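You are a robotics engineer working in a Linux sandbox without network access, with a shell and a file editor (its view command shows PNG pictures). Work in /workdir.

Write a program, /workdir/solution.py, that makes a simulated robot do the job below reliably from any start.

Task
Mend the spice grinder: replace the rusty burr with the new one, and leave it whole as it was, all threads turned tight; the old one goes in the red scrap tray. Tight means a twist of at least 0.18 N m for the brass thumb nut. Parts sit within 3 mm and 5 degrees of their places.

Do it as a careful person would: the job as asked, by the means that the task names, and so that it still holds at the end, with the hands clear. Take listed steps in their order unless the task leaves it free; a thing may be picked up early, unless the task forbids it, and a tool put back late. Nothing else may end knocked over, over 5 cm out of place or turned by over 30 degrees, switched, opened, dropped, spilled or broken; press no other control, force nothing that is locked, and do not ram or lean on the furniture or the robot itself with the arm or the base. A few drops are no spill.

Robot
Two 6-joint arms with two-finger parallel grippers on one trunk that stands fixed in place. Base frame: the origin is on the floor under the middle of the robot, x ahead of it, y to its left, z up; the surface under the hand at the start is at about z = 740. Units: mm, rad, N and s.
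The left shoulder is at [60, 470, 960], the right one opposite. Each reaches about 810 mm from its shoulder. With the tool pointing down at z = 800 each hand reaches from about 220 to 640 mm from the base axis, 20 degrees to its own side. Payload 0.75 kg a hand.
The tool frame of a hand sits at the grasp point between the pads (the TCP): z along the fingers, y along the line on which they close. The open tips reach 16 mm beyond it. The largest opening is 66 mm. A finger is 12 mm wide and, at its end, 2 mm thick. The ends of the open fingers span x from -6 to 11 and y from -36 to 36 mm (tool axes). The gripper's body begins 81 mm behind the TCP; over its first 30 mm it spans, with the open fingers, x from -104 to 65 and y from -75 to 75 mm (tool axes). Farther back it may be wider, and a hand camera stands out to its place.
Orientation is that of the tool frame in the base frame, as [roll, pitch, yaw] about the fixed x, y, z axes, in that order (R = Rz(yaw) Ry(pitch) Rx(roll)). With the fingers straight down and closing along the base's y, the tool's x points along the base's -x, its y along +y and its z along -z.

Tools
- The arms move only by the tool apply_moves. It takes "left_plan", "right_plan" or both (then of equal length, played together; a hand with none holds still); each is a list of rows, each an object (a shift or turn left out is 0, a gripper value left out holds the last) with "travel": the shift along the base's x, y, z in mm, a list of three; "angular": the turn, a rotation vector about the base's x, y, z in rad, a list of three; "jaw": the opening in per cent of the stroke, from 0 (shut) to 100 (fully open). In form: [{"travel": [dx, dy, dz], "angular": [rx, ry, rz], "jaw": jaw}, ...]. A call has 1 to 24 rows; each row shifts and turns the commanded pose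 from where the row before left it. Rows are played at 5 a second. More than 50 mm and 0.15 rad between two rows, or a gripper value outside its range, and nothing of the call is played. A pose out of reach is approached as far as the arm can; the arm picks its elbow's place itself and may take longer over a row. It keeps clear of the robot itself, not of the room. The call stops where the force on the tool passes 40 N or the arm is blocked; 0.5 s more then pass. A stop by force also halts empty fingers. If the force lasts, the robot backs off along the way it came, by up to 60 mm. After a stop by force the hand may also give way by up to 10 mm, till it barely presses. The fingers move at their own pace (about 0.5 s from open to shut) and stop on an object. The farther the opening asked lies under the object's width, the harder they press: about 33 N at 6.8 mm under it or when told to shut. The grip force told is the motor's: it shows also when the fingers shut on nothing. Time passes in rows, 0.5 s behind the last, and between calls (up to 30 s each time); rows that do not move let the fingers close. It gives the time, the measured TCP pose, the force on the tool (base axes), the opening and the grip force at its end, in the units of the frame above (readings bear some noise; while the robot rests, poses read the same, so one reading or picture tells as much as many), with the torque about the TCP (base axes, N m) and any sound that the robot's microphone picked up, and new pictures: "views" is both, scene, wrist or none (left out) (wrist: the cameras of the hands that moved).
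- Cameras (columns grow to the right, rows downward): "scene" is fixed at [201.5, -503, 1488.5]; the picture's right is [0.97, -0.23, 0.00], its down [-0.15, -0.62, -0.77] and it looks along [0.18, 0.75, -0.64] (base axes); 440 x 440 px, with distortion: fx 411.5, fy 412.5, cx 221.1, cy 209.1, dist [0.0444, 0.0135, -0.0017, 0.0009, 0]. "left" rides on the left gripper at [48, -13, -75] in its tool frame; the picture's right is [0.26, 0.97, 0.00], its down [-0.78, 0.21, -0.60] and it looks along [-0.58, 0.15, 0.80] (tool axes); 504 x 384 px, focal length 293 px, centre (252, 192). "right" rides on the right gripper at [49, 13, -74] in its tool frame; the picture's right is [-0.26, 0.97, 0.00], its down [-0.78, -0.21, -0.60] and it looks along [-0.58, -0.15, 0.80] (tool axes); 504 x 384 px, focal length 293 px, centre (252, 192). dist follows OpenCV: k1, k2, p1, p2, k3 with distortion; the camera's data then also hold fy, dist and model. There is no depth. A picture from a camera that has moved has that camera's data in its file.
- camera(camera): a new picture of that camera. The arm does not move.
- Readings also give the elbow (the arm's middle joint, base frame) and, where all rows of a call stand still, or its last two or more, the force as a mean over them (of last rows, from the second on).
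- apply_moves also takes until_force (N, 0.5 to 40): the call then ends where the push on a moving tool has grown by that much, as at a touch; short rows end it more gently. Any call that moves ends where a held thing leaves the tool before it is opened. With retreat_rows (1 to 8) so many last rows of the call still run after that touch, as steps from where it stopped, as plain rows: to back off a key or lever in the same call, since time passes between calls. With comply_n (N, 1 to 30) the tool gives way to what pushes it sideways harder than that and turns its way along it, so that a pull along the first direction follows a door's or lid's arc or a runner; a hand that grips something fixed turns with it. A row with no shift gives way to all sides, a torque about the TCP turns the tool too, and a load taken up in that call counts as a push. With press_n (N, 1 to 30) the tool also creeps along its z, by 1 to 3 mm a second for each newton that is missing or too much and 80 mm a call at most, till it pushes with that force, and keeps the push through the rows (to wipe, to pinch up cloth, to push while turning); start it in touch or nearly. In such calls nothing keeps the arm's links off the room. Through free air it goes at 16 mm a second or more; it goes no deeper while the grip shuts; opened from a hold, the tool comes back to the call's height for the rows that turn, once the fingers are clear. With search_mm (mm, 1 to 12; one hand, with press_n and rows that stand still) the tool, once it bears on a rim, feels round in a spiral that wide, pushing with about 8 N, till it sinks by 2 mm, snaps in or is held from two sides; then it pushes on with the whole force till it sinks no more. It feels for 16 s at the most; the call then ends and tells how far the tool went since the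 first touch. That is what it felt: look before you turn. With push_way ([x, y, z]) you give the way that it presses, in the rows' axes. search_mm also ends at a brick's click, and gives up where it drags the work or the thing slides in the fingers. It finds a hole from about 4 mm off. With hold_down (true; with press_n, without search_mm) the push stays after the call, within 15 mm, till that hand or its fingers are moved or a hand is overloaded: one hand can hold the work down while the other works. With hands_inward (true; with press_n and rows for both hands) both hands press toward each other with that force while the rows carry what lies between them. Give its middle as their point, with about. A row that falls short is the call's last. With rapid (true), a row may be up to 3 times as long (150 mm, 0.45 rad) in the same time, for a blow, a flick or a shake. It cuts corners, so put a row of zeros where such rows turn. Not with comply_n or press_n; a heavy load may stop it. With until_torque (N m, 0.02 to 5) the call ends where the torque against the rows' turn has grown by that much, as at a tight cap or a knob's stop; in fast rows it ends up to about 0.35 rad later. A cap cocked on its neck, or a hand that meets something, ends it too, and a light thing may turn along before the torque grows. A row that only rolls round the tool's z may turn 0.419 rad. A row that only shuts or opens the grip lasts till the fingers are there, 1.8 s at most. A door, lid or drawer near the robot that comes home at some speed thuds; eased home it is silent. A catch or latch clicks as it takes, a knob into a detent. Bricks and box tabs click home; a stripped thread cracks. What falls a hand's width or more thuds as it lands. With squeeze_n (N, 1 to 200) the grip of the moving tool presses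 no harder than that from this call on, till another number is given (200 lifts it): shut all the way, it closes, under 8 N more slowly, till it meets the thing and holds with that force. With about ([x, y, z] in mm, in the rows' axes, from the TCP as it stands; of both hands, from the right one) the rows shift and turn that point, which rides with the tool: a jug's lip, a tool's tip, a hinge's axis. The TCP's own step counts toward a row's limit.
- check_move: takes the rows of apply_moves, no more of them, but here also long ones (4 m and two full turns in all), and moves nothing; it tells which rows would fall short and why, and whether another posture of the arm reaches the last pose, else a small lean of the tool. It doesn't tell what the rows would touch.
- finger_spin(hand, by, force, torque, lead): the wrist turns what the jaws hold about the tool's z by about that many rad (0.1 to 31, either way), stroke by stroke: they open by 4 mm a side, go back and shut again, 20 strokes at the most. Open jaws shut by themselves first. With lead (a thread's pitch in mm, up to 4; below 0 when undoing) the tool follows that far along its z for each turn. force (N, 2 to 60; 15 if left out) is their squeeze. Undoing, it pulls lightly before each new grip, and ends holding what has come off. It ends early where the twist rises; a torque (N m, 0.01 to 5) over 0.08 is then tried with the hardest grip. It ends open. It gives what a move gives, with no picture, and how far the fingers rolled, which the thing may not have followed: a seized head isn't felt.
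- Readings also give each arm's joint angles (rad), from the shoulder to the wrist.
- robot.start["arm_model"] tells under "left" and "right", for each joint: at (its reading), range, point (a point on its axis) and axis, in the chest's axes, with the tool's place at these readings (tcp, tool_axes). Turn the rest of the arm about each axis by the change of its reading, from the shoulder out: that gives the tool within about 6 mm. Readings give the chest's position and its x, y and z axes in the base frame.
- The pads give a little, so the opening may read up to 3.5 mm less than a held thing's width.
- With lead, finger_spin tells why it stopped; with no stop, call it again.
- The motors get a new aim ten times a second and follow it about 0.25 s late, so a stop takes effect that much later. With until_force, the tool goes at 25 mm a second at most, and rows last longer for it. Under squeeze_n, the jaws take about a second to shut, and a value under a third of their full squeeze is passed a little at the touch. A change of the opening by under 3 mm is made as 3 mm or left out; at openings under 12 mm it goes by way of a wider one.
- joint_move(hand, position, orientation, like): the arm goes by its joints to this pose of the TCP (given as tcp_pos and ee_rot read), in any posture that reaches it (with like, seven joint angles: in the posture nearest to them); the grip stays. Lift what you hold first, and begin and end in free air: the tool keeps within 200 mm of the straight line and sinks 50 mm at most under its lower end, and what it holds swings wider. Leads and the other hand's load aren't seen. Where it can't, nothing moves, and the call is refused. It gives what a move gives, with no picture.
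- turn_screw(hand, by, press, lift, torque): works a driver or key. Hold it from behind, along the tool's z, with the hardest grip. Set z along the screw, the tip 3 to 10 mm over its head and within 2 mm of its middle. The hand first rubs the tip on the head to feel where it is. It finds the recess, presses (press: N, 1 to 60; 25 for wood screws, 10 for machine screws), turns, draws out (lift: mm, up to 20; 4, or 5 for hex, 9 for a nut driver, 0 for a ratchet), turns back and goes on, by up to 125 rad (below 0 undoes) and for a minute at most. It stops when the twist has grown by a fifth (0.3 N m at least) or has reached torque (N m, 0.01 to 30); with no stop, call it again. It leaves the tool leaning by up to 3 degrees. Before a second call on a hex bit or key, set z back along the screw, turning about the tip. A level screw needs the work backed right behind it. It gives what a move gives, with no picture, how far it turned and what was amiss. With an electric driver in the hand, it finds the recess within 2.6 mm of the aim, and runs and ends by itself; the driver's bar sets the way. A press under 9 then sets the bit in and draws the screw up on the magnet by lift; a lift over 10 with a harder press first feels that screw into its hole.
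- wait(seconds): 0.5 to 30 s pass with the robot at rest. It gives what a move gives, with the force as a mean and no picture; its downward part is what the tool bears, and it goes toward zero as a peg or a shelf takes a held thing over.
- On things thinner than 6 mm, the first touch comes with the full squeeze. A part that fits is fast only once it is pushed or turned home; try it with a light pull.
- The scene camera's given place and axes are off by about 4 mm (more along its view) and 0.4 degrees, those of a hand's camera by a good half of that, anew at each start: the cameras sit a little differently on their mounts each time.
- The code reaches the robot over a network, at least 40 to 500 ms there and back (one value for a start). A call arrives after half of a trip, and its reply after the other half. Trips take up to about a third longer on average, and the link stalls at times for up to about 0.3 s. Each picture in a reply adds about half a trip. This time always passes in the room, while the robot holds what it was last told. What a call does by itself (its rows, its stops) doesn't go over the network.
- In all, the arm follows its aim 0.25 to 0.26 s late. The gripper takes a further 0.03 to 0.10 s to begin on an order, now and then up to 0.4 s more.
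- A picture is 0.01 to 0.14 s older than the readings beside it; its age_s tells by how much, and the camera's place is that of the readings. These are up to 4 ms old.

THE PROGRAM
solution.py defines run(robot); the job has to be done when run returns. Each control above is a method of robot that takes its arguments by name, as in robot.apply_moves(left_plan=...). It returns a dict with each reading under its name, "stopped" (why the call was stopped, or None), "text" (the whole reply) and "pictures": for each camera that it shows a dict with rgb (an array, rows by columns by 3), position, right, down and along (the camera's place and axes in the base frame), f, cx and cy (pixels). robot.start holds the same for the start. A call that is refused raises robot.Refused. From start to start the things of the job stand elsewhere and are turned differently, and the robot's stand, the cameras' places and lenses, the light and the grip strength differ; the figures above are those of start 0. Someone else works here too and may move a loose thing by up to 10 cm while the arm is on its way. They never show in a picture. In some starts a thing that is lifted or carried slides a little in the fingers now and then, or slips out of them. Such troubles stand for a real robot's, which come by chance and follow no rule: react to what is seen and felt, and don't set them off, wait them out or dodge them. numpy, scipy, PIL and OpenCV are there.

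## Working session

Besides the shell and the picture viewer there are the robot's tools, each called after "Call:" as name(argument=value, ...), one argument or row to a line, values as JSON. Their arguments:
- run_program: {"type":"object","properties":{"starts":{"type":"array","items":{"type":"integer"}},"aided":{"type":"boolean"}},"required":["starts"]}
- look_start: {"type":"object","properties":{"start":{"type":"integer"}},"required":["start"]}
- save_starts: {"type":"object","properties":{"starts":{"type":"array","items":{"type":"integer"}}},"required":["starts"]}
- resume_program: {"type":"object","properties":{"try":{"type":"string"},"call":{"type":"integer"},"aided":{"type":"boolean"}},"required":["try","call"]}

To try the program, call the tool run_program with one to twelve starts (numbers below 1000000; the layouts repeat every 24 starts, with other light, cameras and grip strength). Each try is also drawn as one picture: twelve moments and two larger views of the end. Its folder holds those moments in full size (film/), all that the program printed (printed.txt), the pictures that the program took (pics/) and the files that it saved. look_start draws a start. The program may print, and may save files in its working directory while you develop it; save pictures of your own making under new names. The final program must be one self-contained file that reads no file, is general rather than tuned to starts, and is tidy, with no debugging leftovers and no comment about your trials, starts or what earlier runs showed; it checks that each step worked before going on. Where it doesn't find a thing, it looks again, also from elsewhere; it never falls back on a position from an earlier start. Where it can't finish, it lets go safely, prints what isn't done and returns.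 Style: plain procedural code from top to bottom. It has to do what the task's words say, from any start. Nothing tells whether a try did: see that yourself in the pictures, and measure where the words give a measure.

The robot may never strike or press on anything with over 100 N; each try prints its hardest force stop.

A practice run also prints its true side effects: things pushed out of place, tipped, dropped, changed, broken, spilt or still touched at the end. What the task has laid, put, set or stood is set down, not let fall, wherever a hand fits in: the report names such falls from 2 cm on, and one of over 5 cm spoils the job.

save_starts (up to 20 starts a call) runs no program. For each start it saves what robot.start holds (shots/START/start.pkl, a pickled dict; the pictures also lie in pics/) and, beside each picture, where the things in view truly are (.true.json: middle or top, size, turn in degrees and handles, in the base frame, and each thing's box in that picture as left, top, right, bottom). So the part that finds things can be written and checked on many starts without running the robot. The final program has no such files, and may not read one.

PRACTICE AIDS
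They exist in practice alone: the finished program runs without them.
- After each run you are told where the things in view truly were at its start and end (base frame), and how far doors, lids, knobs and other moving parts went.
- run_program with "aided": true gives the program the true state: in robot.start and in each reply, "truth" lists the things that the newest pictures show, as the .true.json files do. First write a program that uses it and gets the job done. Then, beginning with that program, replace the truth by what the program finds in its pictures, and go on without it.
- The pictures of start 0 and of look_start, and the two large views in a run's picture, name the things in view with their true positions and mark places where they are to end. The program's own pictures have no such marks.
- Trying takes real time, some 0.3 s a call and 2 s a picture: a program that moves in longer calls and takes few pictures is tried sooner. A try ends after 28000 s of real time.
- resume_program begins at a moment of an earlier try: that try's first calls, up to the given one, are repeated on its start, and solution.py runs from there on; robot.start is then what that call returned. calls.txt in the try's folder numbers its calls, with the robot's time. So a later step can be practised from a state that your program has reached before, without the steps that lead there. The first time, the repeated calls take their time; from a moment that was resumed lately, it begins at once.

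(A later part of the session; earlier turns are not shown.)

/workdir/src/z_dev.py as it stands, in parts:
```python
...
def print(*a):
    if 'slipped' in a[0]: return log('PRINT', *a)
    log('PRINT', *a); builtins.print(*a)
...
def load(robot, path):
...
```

```bash
cd /workdir/src; cat f_find.py
```

```text
# ---------------------------------------------------------------- finding things

def middle_of(item):
    return carry(item.pose, (item.low + item.high) / 2 + (0, 0, 70 * (item.name == "grinder")))


def group_of(job, item):
    return grinder(job) if item is job.base else [item]


def shift_group(group, motion):
    for item in group:
        item.pose = motion @ item.pose


def rest_of(job, group):
    names = [item.name for item in group]
    return scene_of(item for item in job.things if item.name not in names and item.place != "lost")


def rest(job, item, lie, level):
    """Take a thing to lie so on the table, at the place and yaw of the pose level."""
    pose, item.lie = upright((*level[:2, 3], TABLE), yaw_of(level)) @ lie.pose, lie
    if item.pose is None:
        for part in group_of(job, item):
            part.pose = raised(np.eye(4), 0 if part is item else part.seat)
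    shift_group(group_of(job, item), pose @ inv(item.pose))


def level_of(item):
    return item.pose @ inv(item.lie.pose)


def lies_of(item):
    return item.lies if item.place == "lost" else [item.lie]


def match_lying(job, view, item, lie, middle, span, hidden):
    """Lay a thing so where and as turned it best matches a picture, about a point; give the score."""
    rest(job, item, lie, frame(turn=(0, 0, yaw_of(level_of(item)))))
    rest(job, item, lie, frame(middle - middle_of(item)) @ level_of(item))
    count = 24 // lie.folds
    for steps, reach in ((np.arange(count) - count // 2, span), ((0, -1 / 3, 1 / 3), 6)):
        scene, middle, tries = scene_of(group_of(job, item)), middle_of(item), []
        for step in steps:
            turn = turned_about(middle, (0, 0, step * np.pi / 12))
            shift, score = match(view, moved(scene, turn), middle, reach, hidden)
            tries.append((score, shift @ turn @ level_of(item)))
        score, level = max(tries, key=lambda one: one[0])
        rest(job, item, lie, level)
    return score


def fit_lying(job, view, item, turn):
    """Fit a thing on the table to a picture; give the share of its edges that agree."""
    group = group_of(job, item)
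    level = (1, 0.005, 0.005) if job.main else (20, 0.06, 0.06)
    motion, share = fit(view, scene_of(group), rest_of(job, group), frame(middle_of(item)),
                        (10, 10, *level, turn))
    shift_group(group, motion)
    return share


def locate(job, view, item, wide=False):
    """Correct the pose of a thing on the table from a picture; tell whether it was seen."""
    known, middle, tries = (item.lie, level_of(item)), middle_of(item), []
    if not wide:
        rest(job, item, *known)
        if fit_lying(job, view, item, 0.02 if item is job.base else 0.2) > item.sure:
            return True
    hidden = silhouettes(view, rest_of(job, group_of(job, item)))
    for lie in lies_of(item):
        score = match_lying(job, view, item, lie, middle, 120, hidden)
        share = fit_lying(job, view, item, 0.1)
        if score + share > 1.1 and room_at(job, middle_of(item)[None]) > 5:
            tries.append((score + 0.2 * share, lie, level_of(item)))
    rest(job, item, *(max(tries, key=lambda one: one[0])[1:] if tries else known))
    return bool(tries)


def tints(view):
    """Masks of a picture by kind of colour, judged against the table's own colour."""
    usual = view.table + 4
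    red, green, blue = cv2.split((cv2.GaussianBlur(view.rgb, (3, 3), 0) + 4) / usual)
    warmth, blueness = red / green, 2 * blue / (red + green)
    grey = (usual[0] + usual[1]) / (2 * usual[2])
    masks = {
        "table": (abs(warmth - 1) < 0.17) & (abs(green - 1) < 0.42) & (blueness > 0.65)
        & (blueness < 0.45 + 0.55 * grey),
        "red": warmth > 2.4, "copper": warmth > 1.45, "iron": (green < 0.5) & (warmth < 1.3),
        "brass": (blueness < 0.65) & (warmth < 1.6),
        "steel": (blueness > 0.3 + 0.7 * grey) & (green > 0.4),
    }
    return {name: mask & ~view.mask for name, mask in masks.items()}


def map_room(job, views):
    """Note the table's spots that are bare or under known things, and how deep in them each lies."""
    for view in views:
        spots = pixels(view, GRID).astype(np.float32)
        job.bare |= cv2.remap(tints(view)["table"].astype(np.uint8), spots, None, cv2.INTER_NEAREST)
    job.bare |= (distance(GRID.reshape(-1, 3), obstacles(job)) < 25).reshape(job.bare.shape)
    bare = np.pad(job.bare, 1)
    for operation, size in ((cv2.MORPH_OPEN, 5), (cv2.MORPH_CLOSE, 9), (cv2.MORPH_OPEN, 13)):
        bare = cv2.morphologyEx(bare, operation, np.ones((size, size)))
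    inside, outside = (cv2.distanceTransform(mask, cv2.DIST_L2, 5) for mask in (bare, 1 - bare))
    job.room = 5 * (inside - outside)[1:-1, 1:-1]


def sightings(job, views, item):
    """Where and how the pictures may show a thing to lie, the likeliest first."""
    size, found = (item.high - item.low)[:2].prod() ** 0.5, []
    if item.pose is None:
        rest(job, item, item.lie, np.eye(4))
    known, lies = (item.lie, level_of(item)), lies_of(item)
    rest(job, item, *known)
    height = middle_of(item)[2]
    for view in views:
        masks, taken = tints(view), silhouettes(view, rest_of(job, group_of(job, item)))
        blobs = (masks[item.tint] & ~taken).astype(np.uint8)
        blobs = cv2.morphologyEx(blobs, cv2.MORPH_OPEN, np.ones((2, 2)))
        blobs = cv2.morphologyEx(blobs, cv2.MORPH_CLOSE, np.ones((5, 5)))
        _, _, shapes, centres = cv2.connectedComponentsWithStats(blobs)
        for (left, top, width, tall, area), centre in zip(shapes[1:], centres[1:]):
            place = on_level(view, centre, height)
            across = size * view.focal / carry(inv(view.eye), place)[2]
            around = masks["table"][max(top - 8, 0):top + tall + 8, max(left - 8, 0):left + width + 8]
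            if (0.04 < area / across ** 2 < 2 and 180 < place[0] < 760 and abs(place[1]) < 750
                    and around.sum() > 2 * (width + tall) and room_at(job, place[None]) > 5):
                for lie in lies:
                    score = match_lying(job, view, item, lie, place, 0.5 * across + 4, taken)
                    found.append((score, lie, level_of(item)))
    rest(job, item, *known)

    def merit(one):
        return 3 * one[0] + sum(score - 0.3 for score, _, level in found if apart(level, one[2]) < 30)

    found, best = [one for one in found if one[0] > 0.35], []
    for _, lie, level in sorted(found, key=merit, reverse=True):
        if all(apart(level, other) > 40 for _, other in best):
            best.append((lie, level))
    return best


def survey(job, round_):
    """Overlook the table with both hands, from other places in each round."""
    views = []
    for arm in job.arms:
        use(job, arm)
        radius = (300, 440, 370)[round_ % 3]
        for swing in ((1.05, 0.52, 0), (1.15, 0.8, 0.45, 0.05), (1.25, 0.9, 0.3, -0.3))[round_ % 3]:
            travel(job, arm, outlook(arm, swing, radius))
            views.append(steady_look(arm))
    return views


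def steady_look(arm):
    play(arm, [arm.aim])
    return look(arm)


def nearest_arm(job, point):
    return min(job.arms, key=lambda arm: norm(np.asarray(point)[:2] - arm.points[1][:2]))


def look_at(job, arm, point, near, swings=(0, 0.6, -0.6), roll=0.0):
    """A picture of a point from the first of some sides that can be reached, if any can."""
    for swing in swings:
        pose = viewpoint(job, arm, point, near, swing, roll)
        if pose is not None:
            use(job, arm)
            travel(job, arm, pose)
            return steady_look(arm)
    return None


def inspect(job, item):
    """Look at a thing from near by; tell whether it is there."""
    middle = middle_of(item)
    view = look_at(job, nearest_arm(job, middle), middle, 60 + norm(item.high) * 0.9)
    return view is not None and locate(job, view, item, wide=True)


def search(job, item, views=()):
    """Find a thing: in the given pictures, round the place where it was, or anywhere."""
    if item.pose is not None:
        last = np.r_[middle_of(item)[:2], TABLE]
        views = [look_at(job, nearest_arm(job, last), last, 280, roll=roll) for roll in (0, 1.4, -1.4)]
        views = [view for view in views if view]
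        if item is job.base and views and locate(job, views[0], item, wide=True) and inspect(job, item):
            return
    for round_ in range(4):
        known = item.pose is not None and (item.lie, level_of(item))
        for lie, level in sightings(job, views, item)[:4]:
            rest(job, item, lie, level)
            if inspect(job, item):
                return
        if known:
            rest(job, item, *known)
        if round_ < 3:
            views = survey(job, round_ + 1)
    raise DeadEnd(f"the {item.name} was not found")


# ---------------------------------------------------------------- gauging the arms

def gauge_camera(arm, views):
    """Find where the camera sits from the outline of the open fingers."""
    view = SimpleNamespace(**vars(views[0]))
    view.rgb = np.sort([one.rgb for one in views], axis=0)[-1]
    view.eye, view.mask = arm.camera, np.zeros_like(view.mask)
    fingers = [block("black", finger_corners(view.width, side, FINGER)) for side in (-1, 1)]
    shift = np.zeros(3)
    for reach in (18, 10, 5, 3):
        edges = find_edges(view, [(fingers, frame(shift))], [], reach)
        if edges:
            edges.points = edges.points - shift
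            plain = edges.points[:, 2] > np.where(edges.points[:, 0] > 3, -20, -40)
            shift = refine(lambda v: misses(view, edges, frame(v))[plain], shift, np.full(3, 3.0),
                           reach / 6, 1.0)
    arm.mount[:3] = arm.seen_mount = -shift


def gauge_arms(job, views):
    """Fit the joints' offsets, the cameras' mounts and the grinder's pose to views of it."""
    def apply(values):
        for arm, own in zip(job.arms, values[3:].reshape(2, 12)):
            arm.offsets, arm.mount = own[:6], own[6:] + np.r_[arm.seen_mount, 0, 0, 0]
        for view in views:
            view.eye = tool(view.arm, view) @ camera_on(view.arm)
        return anchor @ upright((*values[:2], 0), values[2])

    def all_misses(values):
        pose = apply(values)
        return np.concatenate([misses(view, view.edges, pose) for view in views])

    anchor = upright((*job.base.pose[:2, 3], TABLE), yaw_of(job.base.pose))
    values = np.concatenate([np.zeros(3)] + [np.r_[arm.offsets, arm.mount - np.r_[arm.seen_mount, 0, 0, 0]]
                                             for arm in job.arms])
    spread = np.r_[50, 50, 0.5, ([0.02, 0.008, 0.008, 0.04, 0.03, 0.05] + [0.5] * 3 + [0.004] * 3) * 2]
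    for scale in (20, 3, 1):
        values = refine(all_misses, values, spread, scale, 0.05)
    shift_group(grinder(job), apply(values) @ inv(job.base.pose))
    return np.median(abs(all_misses(values)))


def circle_grinder(job, main):
    """Pictures of the grinder from several sides, with both hands."""
    views = []
    for arm in sorted(job.arms, key=lambda one: one is main):
        use(job, arm)
        sides = [(0, -1.4, 0), (0.7, 0, 0.5), (0, 0, 0), (-0.7, 0, 0.5), (0, 1.4, 0)]
        if arm is main:
            sides = [(0, -2.3, 0), (0.8, 0, 0.6), (0, 0, 0), (-0.8, 0, 0.6), (0, 1.2, 0), (0, 2.3, 0)]
        for swing, roll, pitch in sides:
            pose = viewpoint(job, arm, middle_of(job.base), 150, swing, roll, pitch)
            if pose is not None:
                travel(job, arm, pose)
                views.append(steady_look(arm))
    return views


def trace_grinder(job, view):
    """Note the grinder's edges in a picture; tell how well it matches at each of its turns."""
    place_camera(view)
    scene, middle = scene_of(grinder(job)), middle_of(job.base)
    shift = match(view, scene, middle, 70)[0]
    motion, share = fit(view, moved(scene, shift), [], frame(carry(shift, middle)),
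                        (30, 30, 30, 0.1, 0.1, 0.2), (12, 8, 5, 3, 2))
    scene, pose = moved(scene, motion @ shift), motion @ shift @ job.base.pose
    view.edges = find_edges(view, scene, [], 2) if share > 0.3 else None
    if view.edges:
        view.edges.points = carry(inv(pose), view.edges.points)
    return np.array([match(view, moved(scene, pose @ turn @ inv(pose)), carry(pose, (0, 0, 120)), 4)[1]
                     for turn in TURNS])


def calibrate(job):
    """Gauge the arms on the grinder, and make sure which way its crank points."""
    main = nearest_arm(job, job.base.pose[:3, 3])
    views = circle_grinder(job, main)
    for _ in range(3):
        votes, traced, miss = np.zeros(len(TURNS)), [], np.inf
        for view in views[::-1]:
            votes += trace_grinder(job, view)
            if view.edges:
                traced.append(view)
                miss = gauge_arms(job, traced)
        if votes.argmax() == 0:
            break
        shift_group(grinder(job), job.base.pose @ TURNS[votes.argmax()] @ inv(job.base.pose))
    counts = [sum(view.arm is arm for view in traced) for arm in job.arms]
    if votes.argmax() or miss > 1.5 or min(counts) < 1 or sum(counts) < 6:
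        raise Trouble("the arms could not be gauged on the grinder")
    job.main = main
    job.base.lie.folds = 4      # without its crank, only the nearest quarter turn is to be sought


def get_bearings(job):
    views = survey(job, 0)
    for arm in job.arms:
        gauge_camera(arm, [view for view in views if view.arm is arm])
    for view in views:
        place_camera(view)
    search(job, job.base, views)
    calibrate(job)
    for view in views:
        place_camera(view)
    for item in (job.tray, job.new):
        search(job, item, views)
        map_room(job, views)
```

```bash
cd /workdir/src; cat g_hand.py h_shaft.py
```

```text
# ---------------------------------------------------------------- choosing grips and places

def places_for(job, part, where):
    """The poses that a part may take on the grinder or in the tray."""
    if where == "tray":
        return [job.tray.pose @ upright((0, 0, TRAY_FLOOR), yaw) for yaw in np.arange(12) * np.pi / 6]
    count = 1 if part is job.hopper else min(part.folds, 12)
    return [job.base.pose @ upright((0, 0, part.seat), yaw)
            for yaw in np.arange(count) * 2 * np.pi / count]


def lean_of(hand):
    return np.arccos(min(1.0, -hand[2, 2]))


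def strain(job, arm, part, grip, pose, where):
    """How awkward it is to hold a part so at a place; infinite where it cannot be done."""
    hand = pose @ inv(grip)
    steepest = 1 if where != "grinder" else 0.05 if part is job.nut else 0.4
    if lean_of(hand) > steepest or not reachable(arm, hand):
        return np.inf
    near = {"table": [], "tray": [job.tray.name],
            "grinder": ["shaft"] + [item.name for item in grinder(job)[1:]]}[where]
    room = clearance(job, arm, hand, part.lie.width + 20, near + [part.name])
    top = raised(hand, STUD_TOP - part.seat - part.bore if where == "grinder" else 30)
    return (2 * lean_of(hand) + 0.3 * abs(solve(arm, hand)[5]) + max(0, stretch(arm, top) - 570) / 25
            + max(0, 12 - room) / 5 if room > 1 else np.inf)


def best_place(job, arm, part, grip, where):
    """The least awkward pose on the grinder or in the tray, with its strain."""
    if where == "grinder" and arm is not job.main:
        return np.inf, None
    return min(((strain(job, arm, part, grip, pose, where), pose)
                for pose in places_for(job, part, where)), key=lambda one: one[0])


def grips_for(part, lie):
    """Poses that a part lying so may have in the tool, each with a cost for how far from upright."""
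    grips, standing = [], lie is part.lies[0]
    for pitch, yaw in product(np.arange(6) * 0.15 if standing else PITCHES, lie.yaws):
        hand = pointing_down(carry(lie.pose, lie.handle), yaw, pitch) @ frame(-np.array(lie.pad))
        lowest = carry(hand, finger_corners(lie.width, 1, [FINGER_TIP]))[:, 2].min()
        grip = inv(drawn_back(hand, max(0, 2 - lowest) / np.cos(pitch))) @ lie.pose
        grips.append((0 if standing else 10 * max(lean_of(inv(grip)), 0.7), grip))
    return grips


def choose_grip(job, part, where):
    """The arm and the grip best suited to take a part where it is to go, or to stand it up."""
    options = [(cost + strain(job, arm, part, grip, part.pose, part.place), arm, grip)
               for arm in ([job.main] if part.place == "grinder" else job.arms)
               for cost, grip in grips_for(part, part.lie)]
    best, choice = np.inf, None
    for cost, arm, grip in sorted(options, key=lambda one: one[0]):
        if cost < best and where != "table":
            cost += min(best_place(job, arm, part, grip, where)[0], 6)
        if cost < best:
            best, choice = cost, (arm, grip)
    if choice is None:
        raise DeadEnd(f"the {part.name} is out of reach")
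    return choice


def cost_to_lay(job, arm, pose):
    """How awkward it is to let the held part go in a pose, and to stand it up from there."""
    part, tilt = arm.held, tilt_of(pose)
    cost = strain(job, arm, part, arm.grip, pose, "table")
    if tilt < 0.75 or cost == np.inf:
        return cost + 6 * tilt
    side = part.lies[1]
    lying = upright((*pose[:2, 3], TABLE), np.arctan2(pose[1, 2], pose[0, 2])) @ side.pose
    return cost + 60 * (tilt - 1.6) ** 2 + min(more + strain(job, arm, part, grip, lying, "table")
                                               for more, grip in grips_for(part, side))


def parking_place(job, arm, taker):
    """A free place on the table for the held part, handy for the arm that is to take it next."""
    part, spots = arm.held, GRID[::3, ::3].reshape(-1, 3)
    own = np.arctan2(-arm.grip[0, 2], -arm.grip[2, 2])      # the tool's pitch, were the part upright
    standing = part.lie is part.lies[0]
    turns = [pointing_down((0, 0, 0), swing, pitch) @ arm.grip for swing in np.arange(8) * np.pi / 4
             for pitch in ([own] if standing else PITCHES)]
    turns = [resting(part, frame(-turn[:3, 3]) @ turn) for turn in turns]
    free = np.minimum(room_at(job, spots), distance(spots, obstacles(job))) - part.high[0]
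    away = norm(spots[:, :2] - taker.points[1][:2], axis=1)
    toil = (abs(away - (420 if standing else 370)) + 0.2 * norm(spots - part.pose[:3, 3], axis=1)
            + 3 * np.maximum(0, (70 if standing else 150) - free))
    for index in np.argsort(toil):
        if free[index] > 20 and norm(spots[index, :2] - arm.points[1][:2]) < 720:
            poses = [upright(spots[index], bearing(arm, spots[index])) @ turn for turn in turns]
            costs = [cost_to_lay(job, arm, pose) for pose in poses]
            if min(costs) < (3.5 if standing else 40):
                return poses[np.argmin(costs)]
    raise DeadEnd(f"there is no free place for the {part.name}")


# ---------------------------------------------------------------- taking and putting down

def close_on(arm, part):
    set_jaw(arm, 0)
    if abs(arm.width - part.lie.width) > 3.5:
        set_jaw(arm, part.lie.width + 20)
        part.place = "lost"
        raise Trouble(f"the fingers missed the {part.name}")
    arm.grip = inv(tool(arm)) @ part.pose
    arm.grip[1, 3] -= carry(arm.grip, part.lie.handle)[1]
    arm.held, part.place = part, "hand"
    part.pose = tool(arm) @ arm.grip


def let_go(arm, place):
    ease(arm)
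    part = arm.held
    arm.held, part.place = None, place
    set_jaw(arm, part.lie.width + 20)


def reach_for(job, part, where):
    """Bring the open fingers round a part, looking at it on the way; give the arm."""
    whole = job.base if part.place == "grinder" else part
    for attempt in range(4):
        arm, grip = choose_grip(job, part, where)
        use(job, arm)
        set_jaw(arm, part.lie.width + 26)
        expected = part.pose
        travel(job, arm, drawn_back(part.pose @ inv(grip), 56))
        reset_aim(arm)
        if not locate(job, steady_look(arm), whole, wide=attempt > 1):
            if whole is part:
                break
            search(job, whole)
            continue
        change = gap(expected, part.pose)
        if norm(change[:3]) > 8 or norm(change[3:]) > 0.3:
            continue
        move(arm, drawn_back(part.pose @ inv(grip), 25), step=12)
        settle(arm, drawn_back(part.pose @ inv(grip), 25), 2.5)
        move(arm, drawn_back(part.pose @ inv(grip), 2), step=6, until_force=12)
        seen = not arm.stopped and locate(job, steady_look(arm), whole)
        if seen and apart(tool(arm), part.pose @ inv(grip)) < 8:
            settle(arm, part.pose @ inv(grip), 1.1)
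            if apart(tool(arm), part.pose @ inv(grip)) < 4:
                return arm
        move(arm, drawn_back(tool(arm), 50), step=12)
    part.place = "lost"
    raise Trouble(f"the fingers did not get round the {part.name}")


def lower(arm, pose):
    """Lower the held part onto a pose till it bears; tell how far above the pose that is."""
    above = arm.held.pose[2, 3] - pose[2, 3]
    for _ in range(8):
        move(arm, raised(pose, min(-5, above - 6)) @ inv(arm.grip), step=3, until_force=6)
        before, above = above, arm.held.pose[2, 3] - pose[2, 3]
        pushing = arm.stopped or arm.force[2] > 1.5
        if above < -12 or pushing and (above < 2 or above > before - 1):
            break
    return above


def set_down(job, arm, pose, place):
    """Put the held part down; one that does not stand upright has to be looked at again."""
    part = arm.held
    travel(job, arm, raised(pose, 40) @ inv(arm.grip))
    if lower(arm, pose) > 14:
        move(arm, raised(tool(arm), 40), step=10)
        raise Trouble(f"something is in the way of the {part.name}")
    let_go(arm, place if tilt_of(pose) < 0.1 else "lost")
    part.lie = part.lies[0]
    part.pose = upright((*part.pose[:2, 3], pose[2, 3]), yaw_of(part.pose))
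    move(arm, drawn_back(tool(arm), 50), step=12)


def seen_in_tray(job, view, part):
    locate(job, view, job.tray)
    motion, share = fit(view, scene_of([part]), scene_of([job.tray]), part.pose, (5, 5, 1, 0.01, 0.01, 0.3))
    part.pose = motion @ part.pose
    return share > 0.3 and (abs(carry(inv(job.tray.pose), part.pose[:3, 3])[:2]) < (45, 30)).all()


def put_in_tray(job, arm):
    """Stand the held part in the tray, if this arm can do that."""
    part = arm.held
    for _ in range(3):
        cost, pose = best_place(job, arm, part, arm.grip, "tray")
        if cost == np.inf:
            return
        expected = job.tray.pose
        travel(job, arm, raised(pose, 110) @ inv(arm.grip))
        if not locate(job, steady_look(arm), job.tray):
            search(job, job.tray)
        elif apart(expected, job.tray.pose) < 10:
            set_down(job, arm, job.tray.pose @ inv(expected) @ pose, "tray")
            if not seen_in_tray(job, steady_look(arm), part):
                part.place = "lost"
            return


# ---------------------------------------------------------------- work on the shaft

def height_of(part):
    return part.pose[2, 3] - TABLE


def on_shaft(job, height, yaw):
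    """An upright pose on the shaft's axis."""
    return upright(carry(job.base.pose, (0, 0, height)), yaw)


def draw_off(job, arm):
    """Lift the held part straight up and off the shaft."""
    part = arm.held
    yaw = yaw_of(part.pose)
    for height in (STUD_TOP - part.bore + 4, STUD_TOP + 20):
        for _ in range(6):
            if height_of(part) > height - 4:
                break
            move(arm, on_shaft(job, height, yaw) @ inv(arm.grip), step=5, until_force=14)
        else:
            lower(arm, on_shaft(job, part.seat, yaw))
            let_go(arm, "lost")
            raise Trouble(f"the {part.name} sticks on the shaft")


def feel_round(arm, radius):
    """Lead the part round in a widening spiral while it bears lightly on the shaft."""
    rows = np.arange(22)
    radii = radius * np.minimum(1, 0.3 + rows / 22)
    shifts = ring(radii, min(0, arm.force[2] - 4) * 1.5, rows * np.pi / 4)
    play(arm, [frame(shift) @ arm.aim for shift in shifts] + [arm.aim] * 2)


def slide_on(job, arm, turn):
    """Thread the held part onto the shaft and push it home; tell whether it went."""
    part = arm.held
    travel(job, arm, on_shaft(job, STUD_TOP + 30, yaw_of(job.base.pose) + turn) @ inv(arm.grip))
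    entry = STUD_TOP - part.bore + 8
    for height in (STUD_TOP + 15, entry):
        if not locate(job, steady_look(arm), job.base) and height > entry:
            search(job, job.base)
            return False
        yaw = yaw_of(job.base.pose) + turn
        settle(arm, on_shaft(job, height, yaw) @ inv(arm.grip), 0.8, 7)
    home = on_shaft(job, NUT_FREE if part is job.nut else part.seat, yaw)
    for radius in (5, 7, 9, 11):
        above = lower(arm, home)
        if above < 2.5:
            return True
        feel_round(arm, radius)
    if lower(arm, home) < 8:        # the part may hang lower in the fingers than it did
        return True
    draw_off(job, arm)
    return False


def read_shaft(job, view, part):
    """Measure how high and how turned a part sits on the shaft; tell whether it is seen there."""
    turn = yaw_of(part.pose) - yaw_of(job.base.pose)
    part.place, part.lie = "grinder", part.lies[0]
    part.pose = on_shaft(job, part.seat, yaw_of(part.pose))
    locate(job, view, job.base)
    tries = []
    for height in {part.seat, part.seat + 6, part.seat + 11, max(part.seat, SHOULDER - part.bore)}:
        pose = on_shaft(job, height, yaw_of(job.base.pose) + turn)
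        motion, share = fit(view, [(part.solids, pose)], rest_of(job, [part]), pose,
                            (0.5, 0.5, 2, 0.01, 0.1 if part is job.crank else 0.01, 0.1))
        tries.append((share, motion @ pose))
    share, pose = max(tries, key=lambda one: one[0])
    part.pose = on_shaft(job, pose[2, 3] - TABLE, yaw_of(pose))
    if share < 0.3:
        part.place = "lost"
    return share >= 0.3


def roll(arm, angle, pace=0.41, **options):
    """Turn the tool about its own axis; angles above zero screw in."""
    turns = np.linspace(0, angle, int(abs(angle) / pace) + 2)[1:]
    play(arm, [arm.aim @ frame(turn=(0, 0, turn)) for turn in turns], **options)


def regrip_nut(job, arm, wrist, height):
    """Open, swing the wrist to an angle, centre the fingers on the nut and close again."""
    def grasp():
        place = carry(job.nut.pose, job.nut.lie.handle)
        return pointing_down(place, yaw_of(tool(arm)) + np.pi) @ frame(-np.array(job.nut.lie.pad))

    if arm.held:
        let_go(arm, "grinder")
    job.nut.pose = raised(job.base.pose, height)
    for _ in range(3):
        if tool(arm)[2, 3] < grasp()[2, 3] - 2:     # the fingertips have to pass over the crank
            move(arm, raised(grasp(), 2), step=4)
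    roll(arm, arm.angles[5] - wrist)
    locate(job, steady_look(arm), job.base)
    settle(arm, grasp(), 1.3)
    close_on(arm, job.nut)


def unscrew(job, arm):
    """Turn the nut till it can be lifted."""
    height = height_of(job.nut)
    for stroke in range(15):
        regrip_nut(job, arm, -SWING / 2, height)
        if stroke or height < NUT_FREE - 1.2:
            roll(arm, -SWING)
            height = min(height + PITCH * SWING / (2 * np.pi), NUT_FREE)
        if height > NUT_FREE - 1.2:
            before = tool(arm)
            move(arm, raised(before, 7), step=2)
            if tool(arm)[2, 3] > before[2, 3] + 3.5:
                return
            move(arm, raised(before, -2), step=2)
    let_go(arm, "grinder")
    raise Trouble("the thumb nut does not come off")


def feels_tight(arm):
    """Turn on in small steps; tell whether the twist has reached its mark twice running."""
    twists = [0]
    for _ in range(6):
        roll(arm, 0.05)
        twists.append(arm.moment[2])
        if min(twists[-2:]) > TWIST:
            return True
    return False


def tighten(job, arm):
    """Run the nut down its thread till it is tight."""
    height, tight = NUT_FREE, False
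    for _ in range(16):
        regrip_nut(job, arm, SWING / 2, height)
        roll(arm, SWING, 0.41 if height > job.nut.seat + 2 else 0.17, until_torque=0.2)
        height = max(height - PITCH * (SWING / 2 - arm.angles[5]) / (2 * np.pi), job.nut.seat)
        tight = (arm.stopped or arm.moment[2] > 0.2) and feels_tight(arm)
        if tight:
            break
    let_go(arm, "grinder")
    if not tight or height > job.nut.seat + 2.5:
        raise Trouble("the thumb nut does not run down tight")


def check_seat(job, arm, part, height, turn):
    """Lift the hand and see that a part sits at this height and turn."""
    move(arm, raised(tool(arm), 45), step=12)
    seen = read_shaft(job, steady_look(arm), part)
    move(arm, raised(tool(arm), max(0, TABLE + STUD_TOP + 40 - tool(arm)[2, 3])), step=15)
    seat = on_shaft(job, height, yaw_of(job.base.pose) + turn)
    error = gap(seat, part.pose)
    if not seen or error[2] > (6 if part is job.crank else 4.5) or (part is not job.nut and abs(error[5]) > 0.065):
        raise Trouble(f"the {part.name} does not sit right")
    part.pose = seat


def mount(job, arm):
    """Put the held part in its seat, if it is held fit for that, and see that it sits right."""
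    part = arm.held
    cost, seat = best_place(job, arm, part, arm.grip, "grinder")
    if cost > 6:
        return
    turn = yaw_of(seat) - yaw_of(job.base.pose)
    if not slide_on(job, arm, turn):
        return
    let_go(arm, "grinder")
    if part is job.nut:
        check_seat(job, arm, part, NUT_FREE, turn)
        tighten(job, reach_for(job, part, "table"))
    check_seat(job, arm, part, part.seat, turn)
```

```bash
cd /workdir/src; cat i_job.py x2.py xrun.py z_dev.py; cd ..; cat lg.sh final.py ov.py off.py; ls runs | tail -5
```

```text
# ---------------------------------------------------------------- the job

def find_lost(job, part):
    """Look for a part that is not where it should be: on the shaft if it was over it."""
    if norm(part.pose[:2, 3] - job.base.pose[:2, 3]) < 20 and tilt_of(part.pose) < 0.5:
        view = look_at(job, job.main, middle_of(job.base), 130)
        if view and read_shaft(job, view, part):
            return
    search(job, part)
    part.place = "table"


def take(job, part, where):
    """Grip a part and lift it clear."""
    arm = reach_for(job, part, where)
    mounted = part.place == "grinder"
    if mounted and part is job.nut:
        unscrew(job, arm)
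    else:
        close_on(arm, part)
    if mounted:
        draw_off(job, arm)
    else:
        move(arm, raised(tool(arm), 30), step=10)


def put(job, arm, where):
    """Put the held part where it belongs, or else on the table to be taken anew."""
    if where == "tray":
        put_in_tray(job, arm)
    if where == "grinder":
        mount(job, arm)
    if arm.held:
        taker = nearest_arm(job, job.tray.pose[:3, 3]) if where == "tray" else job.main
        set_down(job, arm, parking_place(job, arm, taker), "table")


def back_off(job):
    """Raise the hands that are down among the things."""
    for arm in job.arms:
        if not arm.held and arm.width < 30:
            set_jaw(arm, 40)
        height = tool(arm)[2, 3]
        if height < TABLE + 250:
            move(arm, raised(tool(arm), min(110, TABLE + 260 - height)), step=15)


def holder(job):
    return next((arm for arm in job.arms if arm.held), None)


def deliver(job, part, where):
    """Bring a part to the table, the tray or the grinder, starting over after a mishap."""
    for _ in range(14):
        try:
            if part.place == "lost":
                find_lost(job, part)
            if part.place == where == "table":
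                return
            if part.place != "hand":
                take(job, part, where)
            put(job, holder(job), where)
            if part.place == where:
                return
        except (Trouble, job.robot.Refused) as trouble:
            print(f"{trouble}; trying again")
            back_off(job)
    raise DeadEnd(f"the {part.name} could not be brought to the {where}")


def withdraw(job):
    """Set down whatever is still held, and take both hands away."""
    arm = holder(job)
    try:
        if arm:
            set_down(job, arm, parking_place(job, arm, arm), "table")
    except (Trouble, DeadEnd, job.robot.Refused):
        if arm.held:
            lower(arm, raised(arm.held.pose, TABLE - arm.held.pose[2, 3]))
            let_go(arm, "lost")
    back_off(job)
    use(job, None)


def run(robot):
    job = make_things()
    job.robot, job.arms = robot, [make_arm(robot, name) for name in ("left", "right")]
    steps = [(job.nut, "table"), (job.crank, "table"), (job.hopper, "table"), (job.old, "tray"),
             (job.new, "grinder"), (job.hopper, "grinder"), (job.crank, "grinder"), (job.nut, "grinder")]
    try:
        get_bearings(job)
        while steps:
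            deliver(job, *steps[0])
            steps.pop(0)
    except (Trouble, DeadEnd, robot.Refused) as trouble:
        print(f"Giving up: {trouble}.")
    for part, where in steps:
        print(f"Not done: bringing the {part.name} to the {where}.")
    try:
        withdraw(job)
    except (Trouble, robot.Refused) as trouble:
        print(f"Not done: taking the hands away; {trouble}.")
_find_lost = find_lost
def find_lost(job, part):
    snapshot(job, 'lost ' + part.name); log('   LOST at', part.pose[:3, 3] - job.base.pose[:3, 3])
    builtins.print('lost', DEV.calls, part.name, (part.pose[:3, 3] - job.base.pose[:3, 3]).round())
    _find_lost(job, part)
    snapshot(job, 'found ' + part.name)
    t = ([t for n, t in DEV.truth.items() if part.name in n and 'centre' in t] + [dict(centre=0, tilt=0)])[0]
    builtins.print('found', DEV.calls, part.name, part.place, middle_of(part).round(), round(np.degrees(tilt_of(part.pose))), t['centre'], t['tilt'])
STEPS = (('nut', 'table'), ('crank', 'table'), ('hopper', 'table'), ('old', 'tray'), ('new', 'grinder'), ('hopper', 'grinder'), ('crank', 'grinder'), ('nut', 'grinder'))
def steps(job, first=0, last=8):
    for name, where in STEPS[first:last]:
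        part = getattr(job, name); deliver(job, part, where); snapshot(job, 'done ' + part.name)
_make_things = make_things
def make_things():
    DEV.job = job = _make_things(); job.arms = []
    return job
_deliver = deliver
def deliver(job, part, where):
    _deliver(job, part, where); snapshot(job, 'done ' + part.name)
_bearings = get_bearings
def get_bearings(job):
    _bearings(job); snapshot(job, 'bearings')
_withdraw = withdraw
def withdraw(job):
    snapshot(job, 'before end'); _withdraw(job); snapshot(job, 'end')
_run = run
def run(robot): dev_run(robot, _run)
# ================= dev harness
import pickle, time, traceback, os, builtins
np.set_printoptions(precision=1, suppress=True, linewidth=200)
DEV = SimpleNamespace(calls=0, job=None, views=[], t0=time.time(), truth={}, t=0, quiet=False, n='', log=None, hook=None)
def log(*a):
    if DEV.log is None: DEV.log = open('log.txt', 'w')
    builtins.print(*a, file=DEV.log, flush=True)
def print(*a):
    if 'slipped' in a[0]: return log('PRINT', *a)
    log('PRINT', *a); builtins.print(*a)
class Rec:
    def __init__(s, r): s.r = r; s.start = r.start; s.Refused = r.Refused
    def __getattr__(s, n):
        def f(**k):
            dropped = DEV.hook(n, k) if DEV.hook else False
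            r = getattr(s.r, n)(**k)
            if dropped: r = dict(r); r['stopped'] = 'the held thing left the tool (practice drop)'
            DEV.calls += 1; DEV.last = r; DEV.kw = k; DEV.t = r.get('t', DEV.t); DEV.n = n
            for t in r.get('truth', []): DEV.truth[t['name']] = t
            if r.get('stopped'): log('   STOP', DEV.calls, r['stopped'])
            for l in r['text'].split('\n'):
                if not any(l.startswith(p) for p in ('left_', 'right_', 't:', 'chest', 'truth', 'left joints allow', 'right joints allow')) and n != 'camera' and l.strip() and l != r.get('stopped'): log('   TEXT', DEV.calls, l[:300])
            return r
        return f
_take = take_readings
def take_readings(arm, reply):
    _take(arm, reply)
    if DEV.job is not None and 'joint_move' in DEV.n: note(arm)
_play = play
def play(arm, aims, *a, **k):
    _play(arm, aims, *a, **k); note(arm)
def note(arm):
    if DEV.job is not None and not DEV.quiet:
        import sys
        T = tool(arm); s = ''
        f = sys._getframe(1); names = []
        while f and len(names) < 3:
            if f.f_code.co_name not in ('play', 'move', 'f', 'take_readings'): names.append(f.f_code.co_name)
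            f = f.f_back
        if arm.held and DEV.job.base.pose is not None:
            P = inv(DEV.job.base.pose) @ arm.held.pose
            if norm(P[:2, 3]) < 30: s = f'rel {P[:3, 3]} {np.degrees([-P[1, 2], P[0, 2], yaw_of(P)])}'
        log(f'{DEV.calls:4d} {DEV.t:6.1f} {arm.name[0]} {"/".join(names[:2])} {T[:3, 3]} q5 {arm.angles[5]:.2f} w {arm.width} F {arm.force} M {(arm.moment*100).round().astype(int)} sl {(lag_of(arm)*1000).round().astype(int) if hasattr(arm, "aim") else 0}', s)
_view_of = view_of
def view_of(arm, picture):
    v = _view_of(arm, picture); v.call = DEV.calls
    j = DEV.job
    DEV.views.append(dict(view=v, call=DEV.calls, fits=[], truth=dict(DEV.truth), things={t.name: (None if t.pose is None else t.pose.copy(), t.place) for t in j.things}, offsets=arm.offsets.copy(), mount=arm.mount.copy(), eye=v.eye.copy()))
    if arm.held:
        for n, t in DEV.truth.items():
            if 'centre' in t and arm.held.name.split()[-1] in n and (arm.held.name in n or 'burr' not in n):
                h = arm.held; c = carry(h.pose, (h.low + h.high) / 2)
                b = DEV.truth.get('spice grinder base'); off = np.r_[np.array(b['centre'][:2]) - j.base.pose[:2, 3], 0]
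                DEV.err = np.array(t['centre']) - c - off; DEV.views[-1]['err'] = DEV.err; DEV.views[-1]['grip'] = arm.grip.copy(); DEV.views[-1]['held'] = h.name
                log('       T', n, DEV.err, 'tool', DEV.err @ tool(arm)[:3, :3], f"yaw {(t['yaw'] - np.degrees(yaw_of(h.pose)) + 180) % 360 - 180:.1f} tilt {t['tilt']} vs {np.degrees(tilt_of(h.pose)):.1f}")
    return v
_fit = fit
def fit(view, scene, others, pivot, spread, *a, **k):
    m, share = _fit(view, scene, others, pivot, spread, *a, **k)
    name = [t.name for t in DEV.job.things if any(s is scene[0][0] for s in [t.solids] + [l.solids for l in t.lies])]
    d = inv(pivot) @ m @ pivot
    log(f'       fit {view.call} {name} share {share:.2f} moved {d[:3, 3]} {np.degrees(gap(np.eye(4), d)[3:])}')
    for v in DEV.views:
        if v['view'] is view: v['fits'].append(dict(scene=scene, others=others, motion=m, share=share, eye=view.eye.copy(), pivot=pivot, spread=spread, name=name))
    return m, share
def strip(job):
    rs = [a.robot for a in job.arms]
    for a in job.arms: a.robot = None
    job.robot = None
    return rs
def snapshot(job, name):
    rs = strip(job); pickle.dump(job, open(f'state_{DEV.calls}.pkl', 'wb'))
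    for a, r in zip(job.arms, rs): a.robot = job.robot = r
    log(f'== {name}: call {DEV.calls} t {DEV.t} real {time.time()-DEV.t0:.0f} cpu {time.process_time():.0f}')
    for t in job.things:
        if t.pose is not None: log('      S', t.name, t.place, t.pose[:3, 3], f'yaw {np.degrees(yaw_of(t.pose)):.1f} tilt {np.degrees(tilt_of(t.pose)):.1f}')
    for a in job.arms: log('      S', a.name, np.degrees(a.offsets), a.mount[:3], np.degrees(a.mount[3:]))
    truth('')
def truth(*names):
    for n, t in DEV.truth.items():
        if 'centre' in t and any(k in n for k in names): log('       TT', n, t['centre'], t['yaw'], t['tilt'], t['foot_top_z'])
def dump():
    if DEV.job is None: return
    strip(DEV.job)
    for v in DEV.views: v['view'].rgb = v['view'].rgb.astype(np.uint8); v['view'].hues = None
    pickle.dump(DEV.views, open('views.pkl', 'wb'))
def fresh(robot):
    job = make_things(); job.arms = [make_arm(robot, n) for n in ('left', 'right')]; DEV.job = job; job.robot = robot
    return job
def load(robot, path):
    job = pickle.load(open(path, 'rb')); DEV.calls = int(path.split('_')[-1][:-4]); new = make_things()
    for a, b in zip(job.things, new.things):
        vars(a).update({k: v for k, v in vars(b).items() if k not in ('pose', 'place')})
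    for k, v in vars(new).items():
        if k not in vars(job): setattr(job, k, v)
    for a in job.arms: a.robot = job.robot = robot
    job.base.lie.folds = 4
    for t in job.things:
        if t.lies and t.pose is not None: t.lie = min(t.lies, key=lambda l: norm(l.pose[2, :3] - t.pose[2, :3]))
    DEV.job = job
    return job
def dev_run(robot, body):
    try: body(Rec(robot))
    except Exception as e:
        log(traceback.format_exc()); builtins.print('EXC', DEV.calls, repr(e))
        if DEV.job is not None: snapshot(DEV.job, 'exception')
    dump()
#!/bin/bash
# lg.sh run from to : compact log
awk -v a=$2 -v b=$3 '{ if ($1 ~ /^[0-9]+$/) c=$1; if (c>=a && c<=b) print }' runs/$1/log.txt | grep -v -E "^ +(S|TT) " | sed -E 's/\[ +/[/g; s/ +\]/]/g; s/ +/ /g; s/\. / /g; s/\.\]/]/g; s/^ //' | sed -E "s/ sl \[[^]]*\]//" | cut -c1-${4:-200}
import sys,glob,re,numpy as np,ast
for d in sorted(glob.glob(f'/workdir/runs/{sys.argv[1]}_*'),key=lambda s:int(s.split('start')[-1])):
    first={};last={};head=''
    for l in open(d+'/log.txt'):
        if l.startswith('=='): head=l.strip()
        m=re.match(r'\s+TT (.*?) (\[.*?\]) (\S+) (\S+) (\[.*\])',l)
        if m:
            v=(np.array(ast.literal_eval(m[2])),float(m[3]),float(m[4]),ast.literal_eval(m[5])); first.setdefault(m[1],v); last[m[1]]=v
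    def g(D,k): return [v for n,v in D.items() if k in n][0]
    try:
        b0,b1=g(first,'base'),g(last,'base'); s=f"base {np.linalg.norm(b1[0]-b0[0]):.0f}/{b1[1]-b0[1]:.0f}"
        for k0,k1,fold in (('rusty','new',90),('hopper','hopper',360),('crank','crank',360),('nut','nut',1)):
            a,b=g(first,k0),g(last,k1); e=(b[0]-b1[0])-(a[0]-b0[0]); y=((b[1]-b1[1])-(a[1]-b0[1])+fold/2)%fold-fold/2
            s+=f" | {k1} {e[0]:.0f},{e[1]:.0f},{e[2]:.0f} y{y:.0f} t{b[2]:.0f}"
        s+=f" | old {np.linalg.norm((g(last,'rusty')[0]-g(last,'tray')[0])[:2]):.0f} t{g(last,'rusty')[2]:.0f}"
    except IndexError: s='?'
    print(d.split('_')[-1],s,'|',head[3:40])
exec(open('/workdir/off.py').read())
# ov.py run scale cols call[:fit] ...
V={v['call']:v for v in views_of(sys.argv[1])}; sc=float(sys.argv[2]); cols=int(sys.argv[3]); ims=[]
for a in sys.argv[4:]:
    v=V[int(a)]; view=v['view']; view.eye=v['eye']
    im=overlay(view,[],scale=sc); last={}
    for f in v['fits']: last[tuple(f['name'])]=f
    for k,f in enumerate(last.values()):
        view.eye=f['eye']; sc_=moved(f['scene'],f['motion'])
        P,_=outline(view.eye,sc_); s=pixels(view,P); d=carry(inv(view.eye),P)[:,2]
        met,_=cast(view.eye,list(sc_)+list(f['others']),rays(view,s))
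        for p in s[(met>d-3)&in_sight(view,s)]: cv2.circle(im,tuple(((p+0.5)*sc-0.5).round().astype(int)),0,[(0,255,0),(255,255,0),(255,0,255)][k%3],-1)
        cv2.putText(im,f"{f['name']} {f['share']:.2f}",(3,30+14*k),0,0.45,(255,255,0))
    cv2.putText(im,a,(3,14),0,0.5,(255,255,0)); ims.append(im)
while len(ims)%cols: ims.append(ims[0]*0)
cv2.imwrite('/tmp/ov.png',np.vstack([np.hstack(ims[i:i+cols]) for i in range(0,len(ims),cols)]))
import pickle,sys,numpy as np,cv2
exec(open('/workdir/src/lib.py').read())
np.set_printoptions(precision=2, suppress=True, linewidth=200)
def dress(view,h=False):
    view.rgb=view.rgb.astype(np.float32); red, green, blue = cv2.split(view.rgb + 4)
    yellow = (green > 1.25 * blue) & (green > 0.7 * red) & (green < 1.1 * red) & (green > 70)
    view.table = np.median(view.rgb[yellow], axis=0) if yellow.sum() > 500 else COLOURS[0]
    if h: view.hues = hues(view.rgb / view.table)
def views_of(run):
    V=pickle.load(open(f'/workdir/runs/{run}/views.pkl','rb'))
    for v in V: dress(v['view'])
    return V
def overlay(view,scene,others=(),scale=2,col=(0,255,0)):
    im=cv2.resize(np.clip(255*(view.rgb/255)**0.7,0,255).astype(np.uint8)[...,::-1],None,fx=scale,fy=scale,interpolation=cv2.INTER_CUBIC)
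    if scene:
        P,_=outline(view.eye,scene); s=pixels(view,P); d=carry(inv(view.eye),P)[:,2]
        met,_=cast(view.eye,list(scene)+list(others),rays(view,s))
        for p in s[(met>d-3)&in_sight(view,s)]: cv2.circle(im,tuple(((p+0.5)*scale-0.5).round().astype(int)),0 if scale<3 else 1,col,-1)
    return im
025_start31
025_start32
025_start33
025_start34
025_start35
```

```bash
cd /workdir; ./lg.sh 025_start33 30 48 260 | grep -v "stops so far"; echo; ./lg.sh 025_start35 155 168 260 | grep -v "stops so far"
```

```text
32 69.8 r travel/circle_grinder [388.3 -125.9 1102.5] q5 -1.74 w 65.9 F [-0.4 -1.1 0.3] M [2 7 -1] 
33 70.8 r steady_look/circle_grinder [388.3 -125.7 1102.8] q5 -1.74 w 65.9 F [-1.3 -1 -0.4] M [-1 6 -2] 
TEXT 35 right hand out of reach, approached as far as the arm can: row 3 (row 3: joint 4 at its end (1 is at the shoulder); short by 10.0 mm and 0.052 rad)
TEXT 36 right hand out of reach, approached as far as the arm can: row 1 (row 1: joint 4 at its end (1 is at the shoulder); short by 20.0 mm and 0.07 rad)
TEXT 37 right hand out of reach, approached as far as the arm can: row 1 (row 1: joint 4 at its end (1 is at the shoulder); short by 24.0 mm and 0.087 rad)
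TEXT 39 right hand out of reach, approached as far as the arm can: row 20 (row 20: joint 5 at its end (1 is at the shoulder); short by 30.0 mm and 0.087 rad)
TEXT 40 right hand out of reach, approached as far as the arm can: row 1 (row 1: joint 5 at its end (1 is at the shoulder); short by 14.0 mm and 0.087 rad)
TEXT 41 right hand out of reach, approached as far as the arm can: row 1 (row 1: joint 5 at its end (1 is at the shoulder); short by 9.0 mm and 0.105 rad)
STOP 42 stopped in row 9 (right hand): the force on the tool passed its limit at 48 N (the readings are from after the stop); the commanded pose is now the measured one
42 90.2 r travel/circle_grinder [294.8 -320.7 779.6] q5 -1.98 w 60.8 F [0.1 -0.1 -1.1] M [2 7 0] 
PRINT Giving up: the right arm was stopped on its way.
PRINT Not done: bringing the thumb nut to the table.
PRINT Not done: bringing the crank to the table.
PRINT Not done: bringing the hopper to the table.
PRINT Not done: bringing the rusty burr to the tray.
PRINT Not done: bringing the new burr to the grinder.
PRINT Not done: bringing the hopper to the grinder.
PRINT Not done: bringing the crank to the grinder.
PRINT Not done: bringing the thumb nut to the grinder.
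== before end: call 42 t 90.2 real 64 cpu 7
43 92.6 r back_off/withdraw [335.3 -279 888] q5 -1.76 w 60.5 F [0.1 -1.9 -1.1] M [3 -1 3] 
45 101.4 r travel/use [492.6 -270.6 1206.8] q5 0.28 w 60.5 F [0.3 0 1.6] M [-2 5 3] 
== end: call 45 t 101.4 real 70 cpu 7

157 296.1 r travel/use [423.8 -264.8 1005.3] q5 2.67 w 66.0 F [0.8 0.2 -2.4] M [7 -5 -4] 
TEXT 158 left hand out of reach, approached as far as the arm can: row 21 (row 21: the arm is stretched; short by 13.0 mm and 0.035 rad)
TEXT 158 the left forearm leant on something, up to 26 N
TEXT 159 left hand out of reach, approached as far as the arm can: row 1 (row 1: the arm is stretched; short by 13.0 mm and 0.035 rad)
159 302.0 l travel/survey [285.8 66.1 1313.1] q5 -0.30 w 66.0 F [0.4 -0.1 -0.2] M [-2 1 0] 
160 302.8 l steady_look/survey [285.6 66.2 1313.3] q5 -0.30 w 66.0 F [0.4 1.2 0.7] M [-5 -4 -1] 
TEXT 162 left hand out of reach, approached as far as the arm can: row 1 (row 1: the arm is stretched; short by 5.0 mm and 0.122 rad)
TEXT 163 left hand out of reach, approached as far as the arm can: row 1 (row 1: the arm is stretched; short by 10.0 mm and 0.052 rad)
TEXT 164 left hand out of reach, approached as far as the arm can: row 11 (row 11: the arm is stretched; short by 23.0 mm and 0.087 rad)
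STOP 165 stopped in row 18 (left hand): the force on the tool passed its limit at 135 N (the readings are from after the stop); the commanded pose is now the measured one
165 312.6 l travel/survey [259.9 553.2 783.5] q5 -1.32 w 66.0 F [-0.2 0.2 4.3] M [29 -29 2] 
PRINT Giving up: the left arm was stopped on its way.
PRINT Not done: bringing the thumb nut to the table.
PRINT Not done: bringing the crank to the table.
PRINT Not done: bringing the hopper to the table.
PRINT Not done: bringing the rusty burr to the tray.
PRINT Not done: bringing the new burr to the grinder.
PRINT Not done: bringing the hopper to the grinder.
PRINT Not done: bringing the crank to the grinder.
PRINT Not done: bringing the thumb nut to the grinder.
== before end: call 165 t 312.6 real 264 cpu 26
166 314.8 l back_off/withdraw [277.5 543.4 787.2] q5 -1.28 w 66.0 F [-3.3 0.9 5.2] M [50 -24 30] 
STOP 167 stopped in row 4 (left hand): the force on the tool passed its limit at 45 N (the readings are from after the stop); the commanded pose is now the measured one
167 316.2 l travel/use [288.6 540.7 793.9] q5 -1.23 w 66.0 F [0.3 -1.3 6.6] M [52 -42 5] 
PRINT Not done: taking the hands away; the left arm was stopped on its way.
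```

```bash
cd /workdir; cat src_v3/e_plan.py | sed -n 45,85p; python3 - <<'E'
import pickle,numpy as np
s=pickle.load(open('shots/0/start.pkl','rb')) if __import__('os').path.exists('shots/0/start.pkl') else None
m=s['arm_model']['left']
for k,v in m.items(): print(k,v)
E
```

```text
    return (gaps - np.r_[balls[:, 3], [35] * 8]).min()


def travel(job, arm, goal):
    """Go up no higher than need be, across, and down to the goal."""
    start, boxes = tool(arm), obstacles(job)
    for height in max(start[2, 3], goal[2, 3]) + np.arange(0, 400, 20):
        ends = [raised(pose, height - pose[2, 3]) for pose in (start, goal)]
        poses = [forward(arm, angles) for angles in course(arm, *ends, 25)][:-1]
        gaps = [clearance(job, arm, pose, arm.width) for pose in poses]
        if arm.held:
            bulk = list(product(*np.linspace(arm.held.low, arm.held.high, 5).T))
            gaps += [distance(carry(pose @ arm.grip, bulk), boxes).min() - 5 for pose in poses]
        if min(gaps) > 12 or height > TABLE + 340:
            break
    stops = [end for end, pose in zip(ends, (start, goal)) if end[2, 3] > pose[2, 3] + 5]
    move(arm, *stops, goal)
    if arm.stopped:
        raise Trouble(f"the {arm.name} arm was stopped on its way")


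def outlook(arm, swing=0.0, radius=300.0):
    """A high pose from which the hand's camera overlooks a sector of the table."""
    way = -arm.side * swing
    place = arm.points[1][:2] + radius * np.array([np.cos(way), np.sin(way)])
    return pointing_down((*place, TABLE + 480 - 0.3 * radius), way, -0.17 * (radius < 400))


def use(job, arm):
    """Clear the other arm out of the way of this one."""
    for other in job.arms:
        if other is not arm and apart(tool(other), outlook(other)) > 40:
            travel(job, other, outlook(other))


def viewpoint(job, arm, point, near, swing=0.0, roll=0.0, pitch=0.0):
    """A pose from which the camera sees a point, as near and as steep as reach allows."""
    for away, more in product((near, near + 70, near + 140, near + 220), (0, 0.2, 0.4, 0.6, 0.8)):
        pose = pointing_down(point, bearing(arm, point) + swing, max(pitch, more))
        pose = pose @ frame(turn=(0, 0, roll)) @ frame((0.17 * away, 0, -away))
        if reachable(arm, pose) and clearance(job, arm, pose, STROKE) > 30:
at [0.85696, -0.0014, 0.00017, 1.38317, 0.00209, 1.77919, 0.85626]
range [[-3.05433, 3.05433], [-1.81514, 1.22173], [0.0, 0.0], [0.03491, 3.10669], [-3.05433, 3.05433], [-1.8326, 2.19911], [-3.05433, 3.05433]]
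point [[60.0, 470.0, -48.1], [60.0, 470.0, 0.0], [60.0, 470.0, 0.0], [98.7, 425.3, 300.1], [227.3, 276.8, 337.7], [291.6, 202.6, 356.4], [290.2, 204.0, 251.7]]
axis [[0.0, 0.0, -1.0], [0.7559, 0.6547, 0.0], [0.0, 0.0, 0.0], [0.7559, 0.6547, 0.0], [-0.643, 0.7424, -0.1879], [0.7561, 0.6544, -0.002], [0.0141, -0.0133, 0.9998]]
slides [False, False, False, False, False, False, False]
tcp [288.9, 205.2, 156.7]
tool_axes [[-0.9999, 0.0003, 0.0134], [0.0005, 0.9999, 0.0133], [-0.0133, 0.0133, -0.9998]]
```

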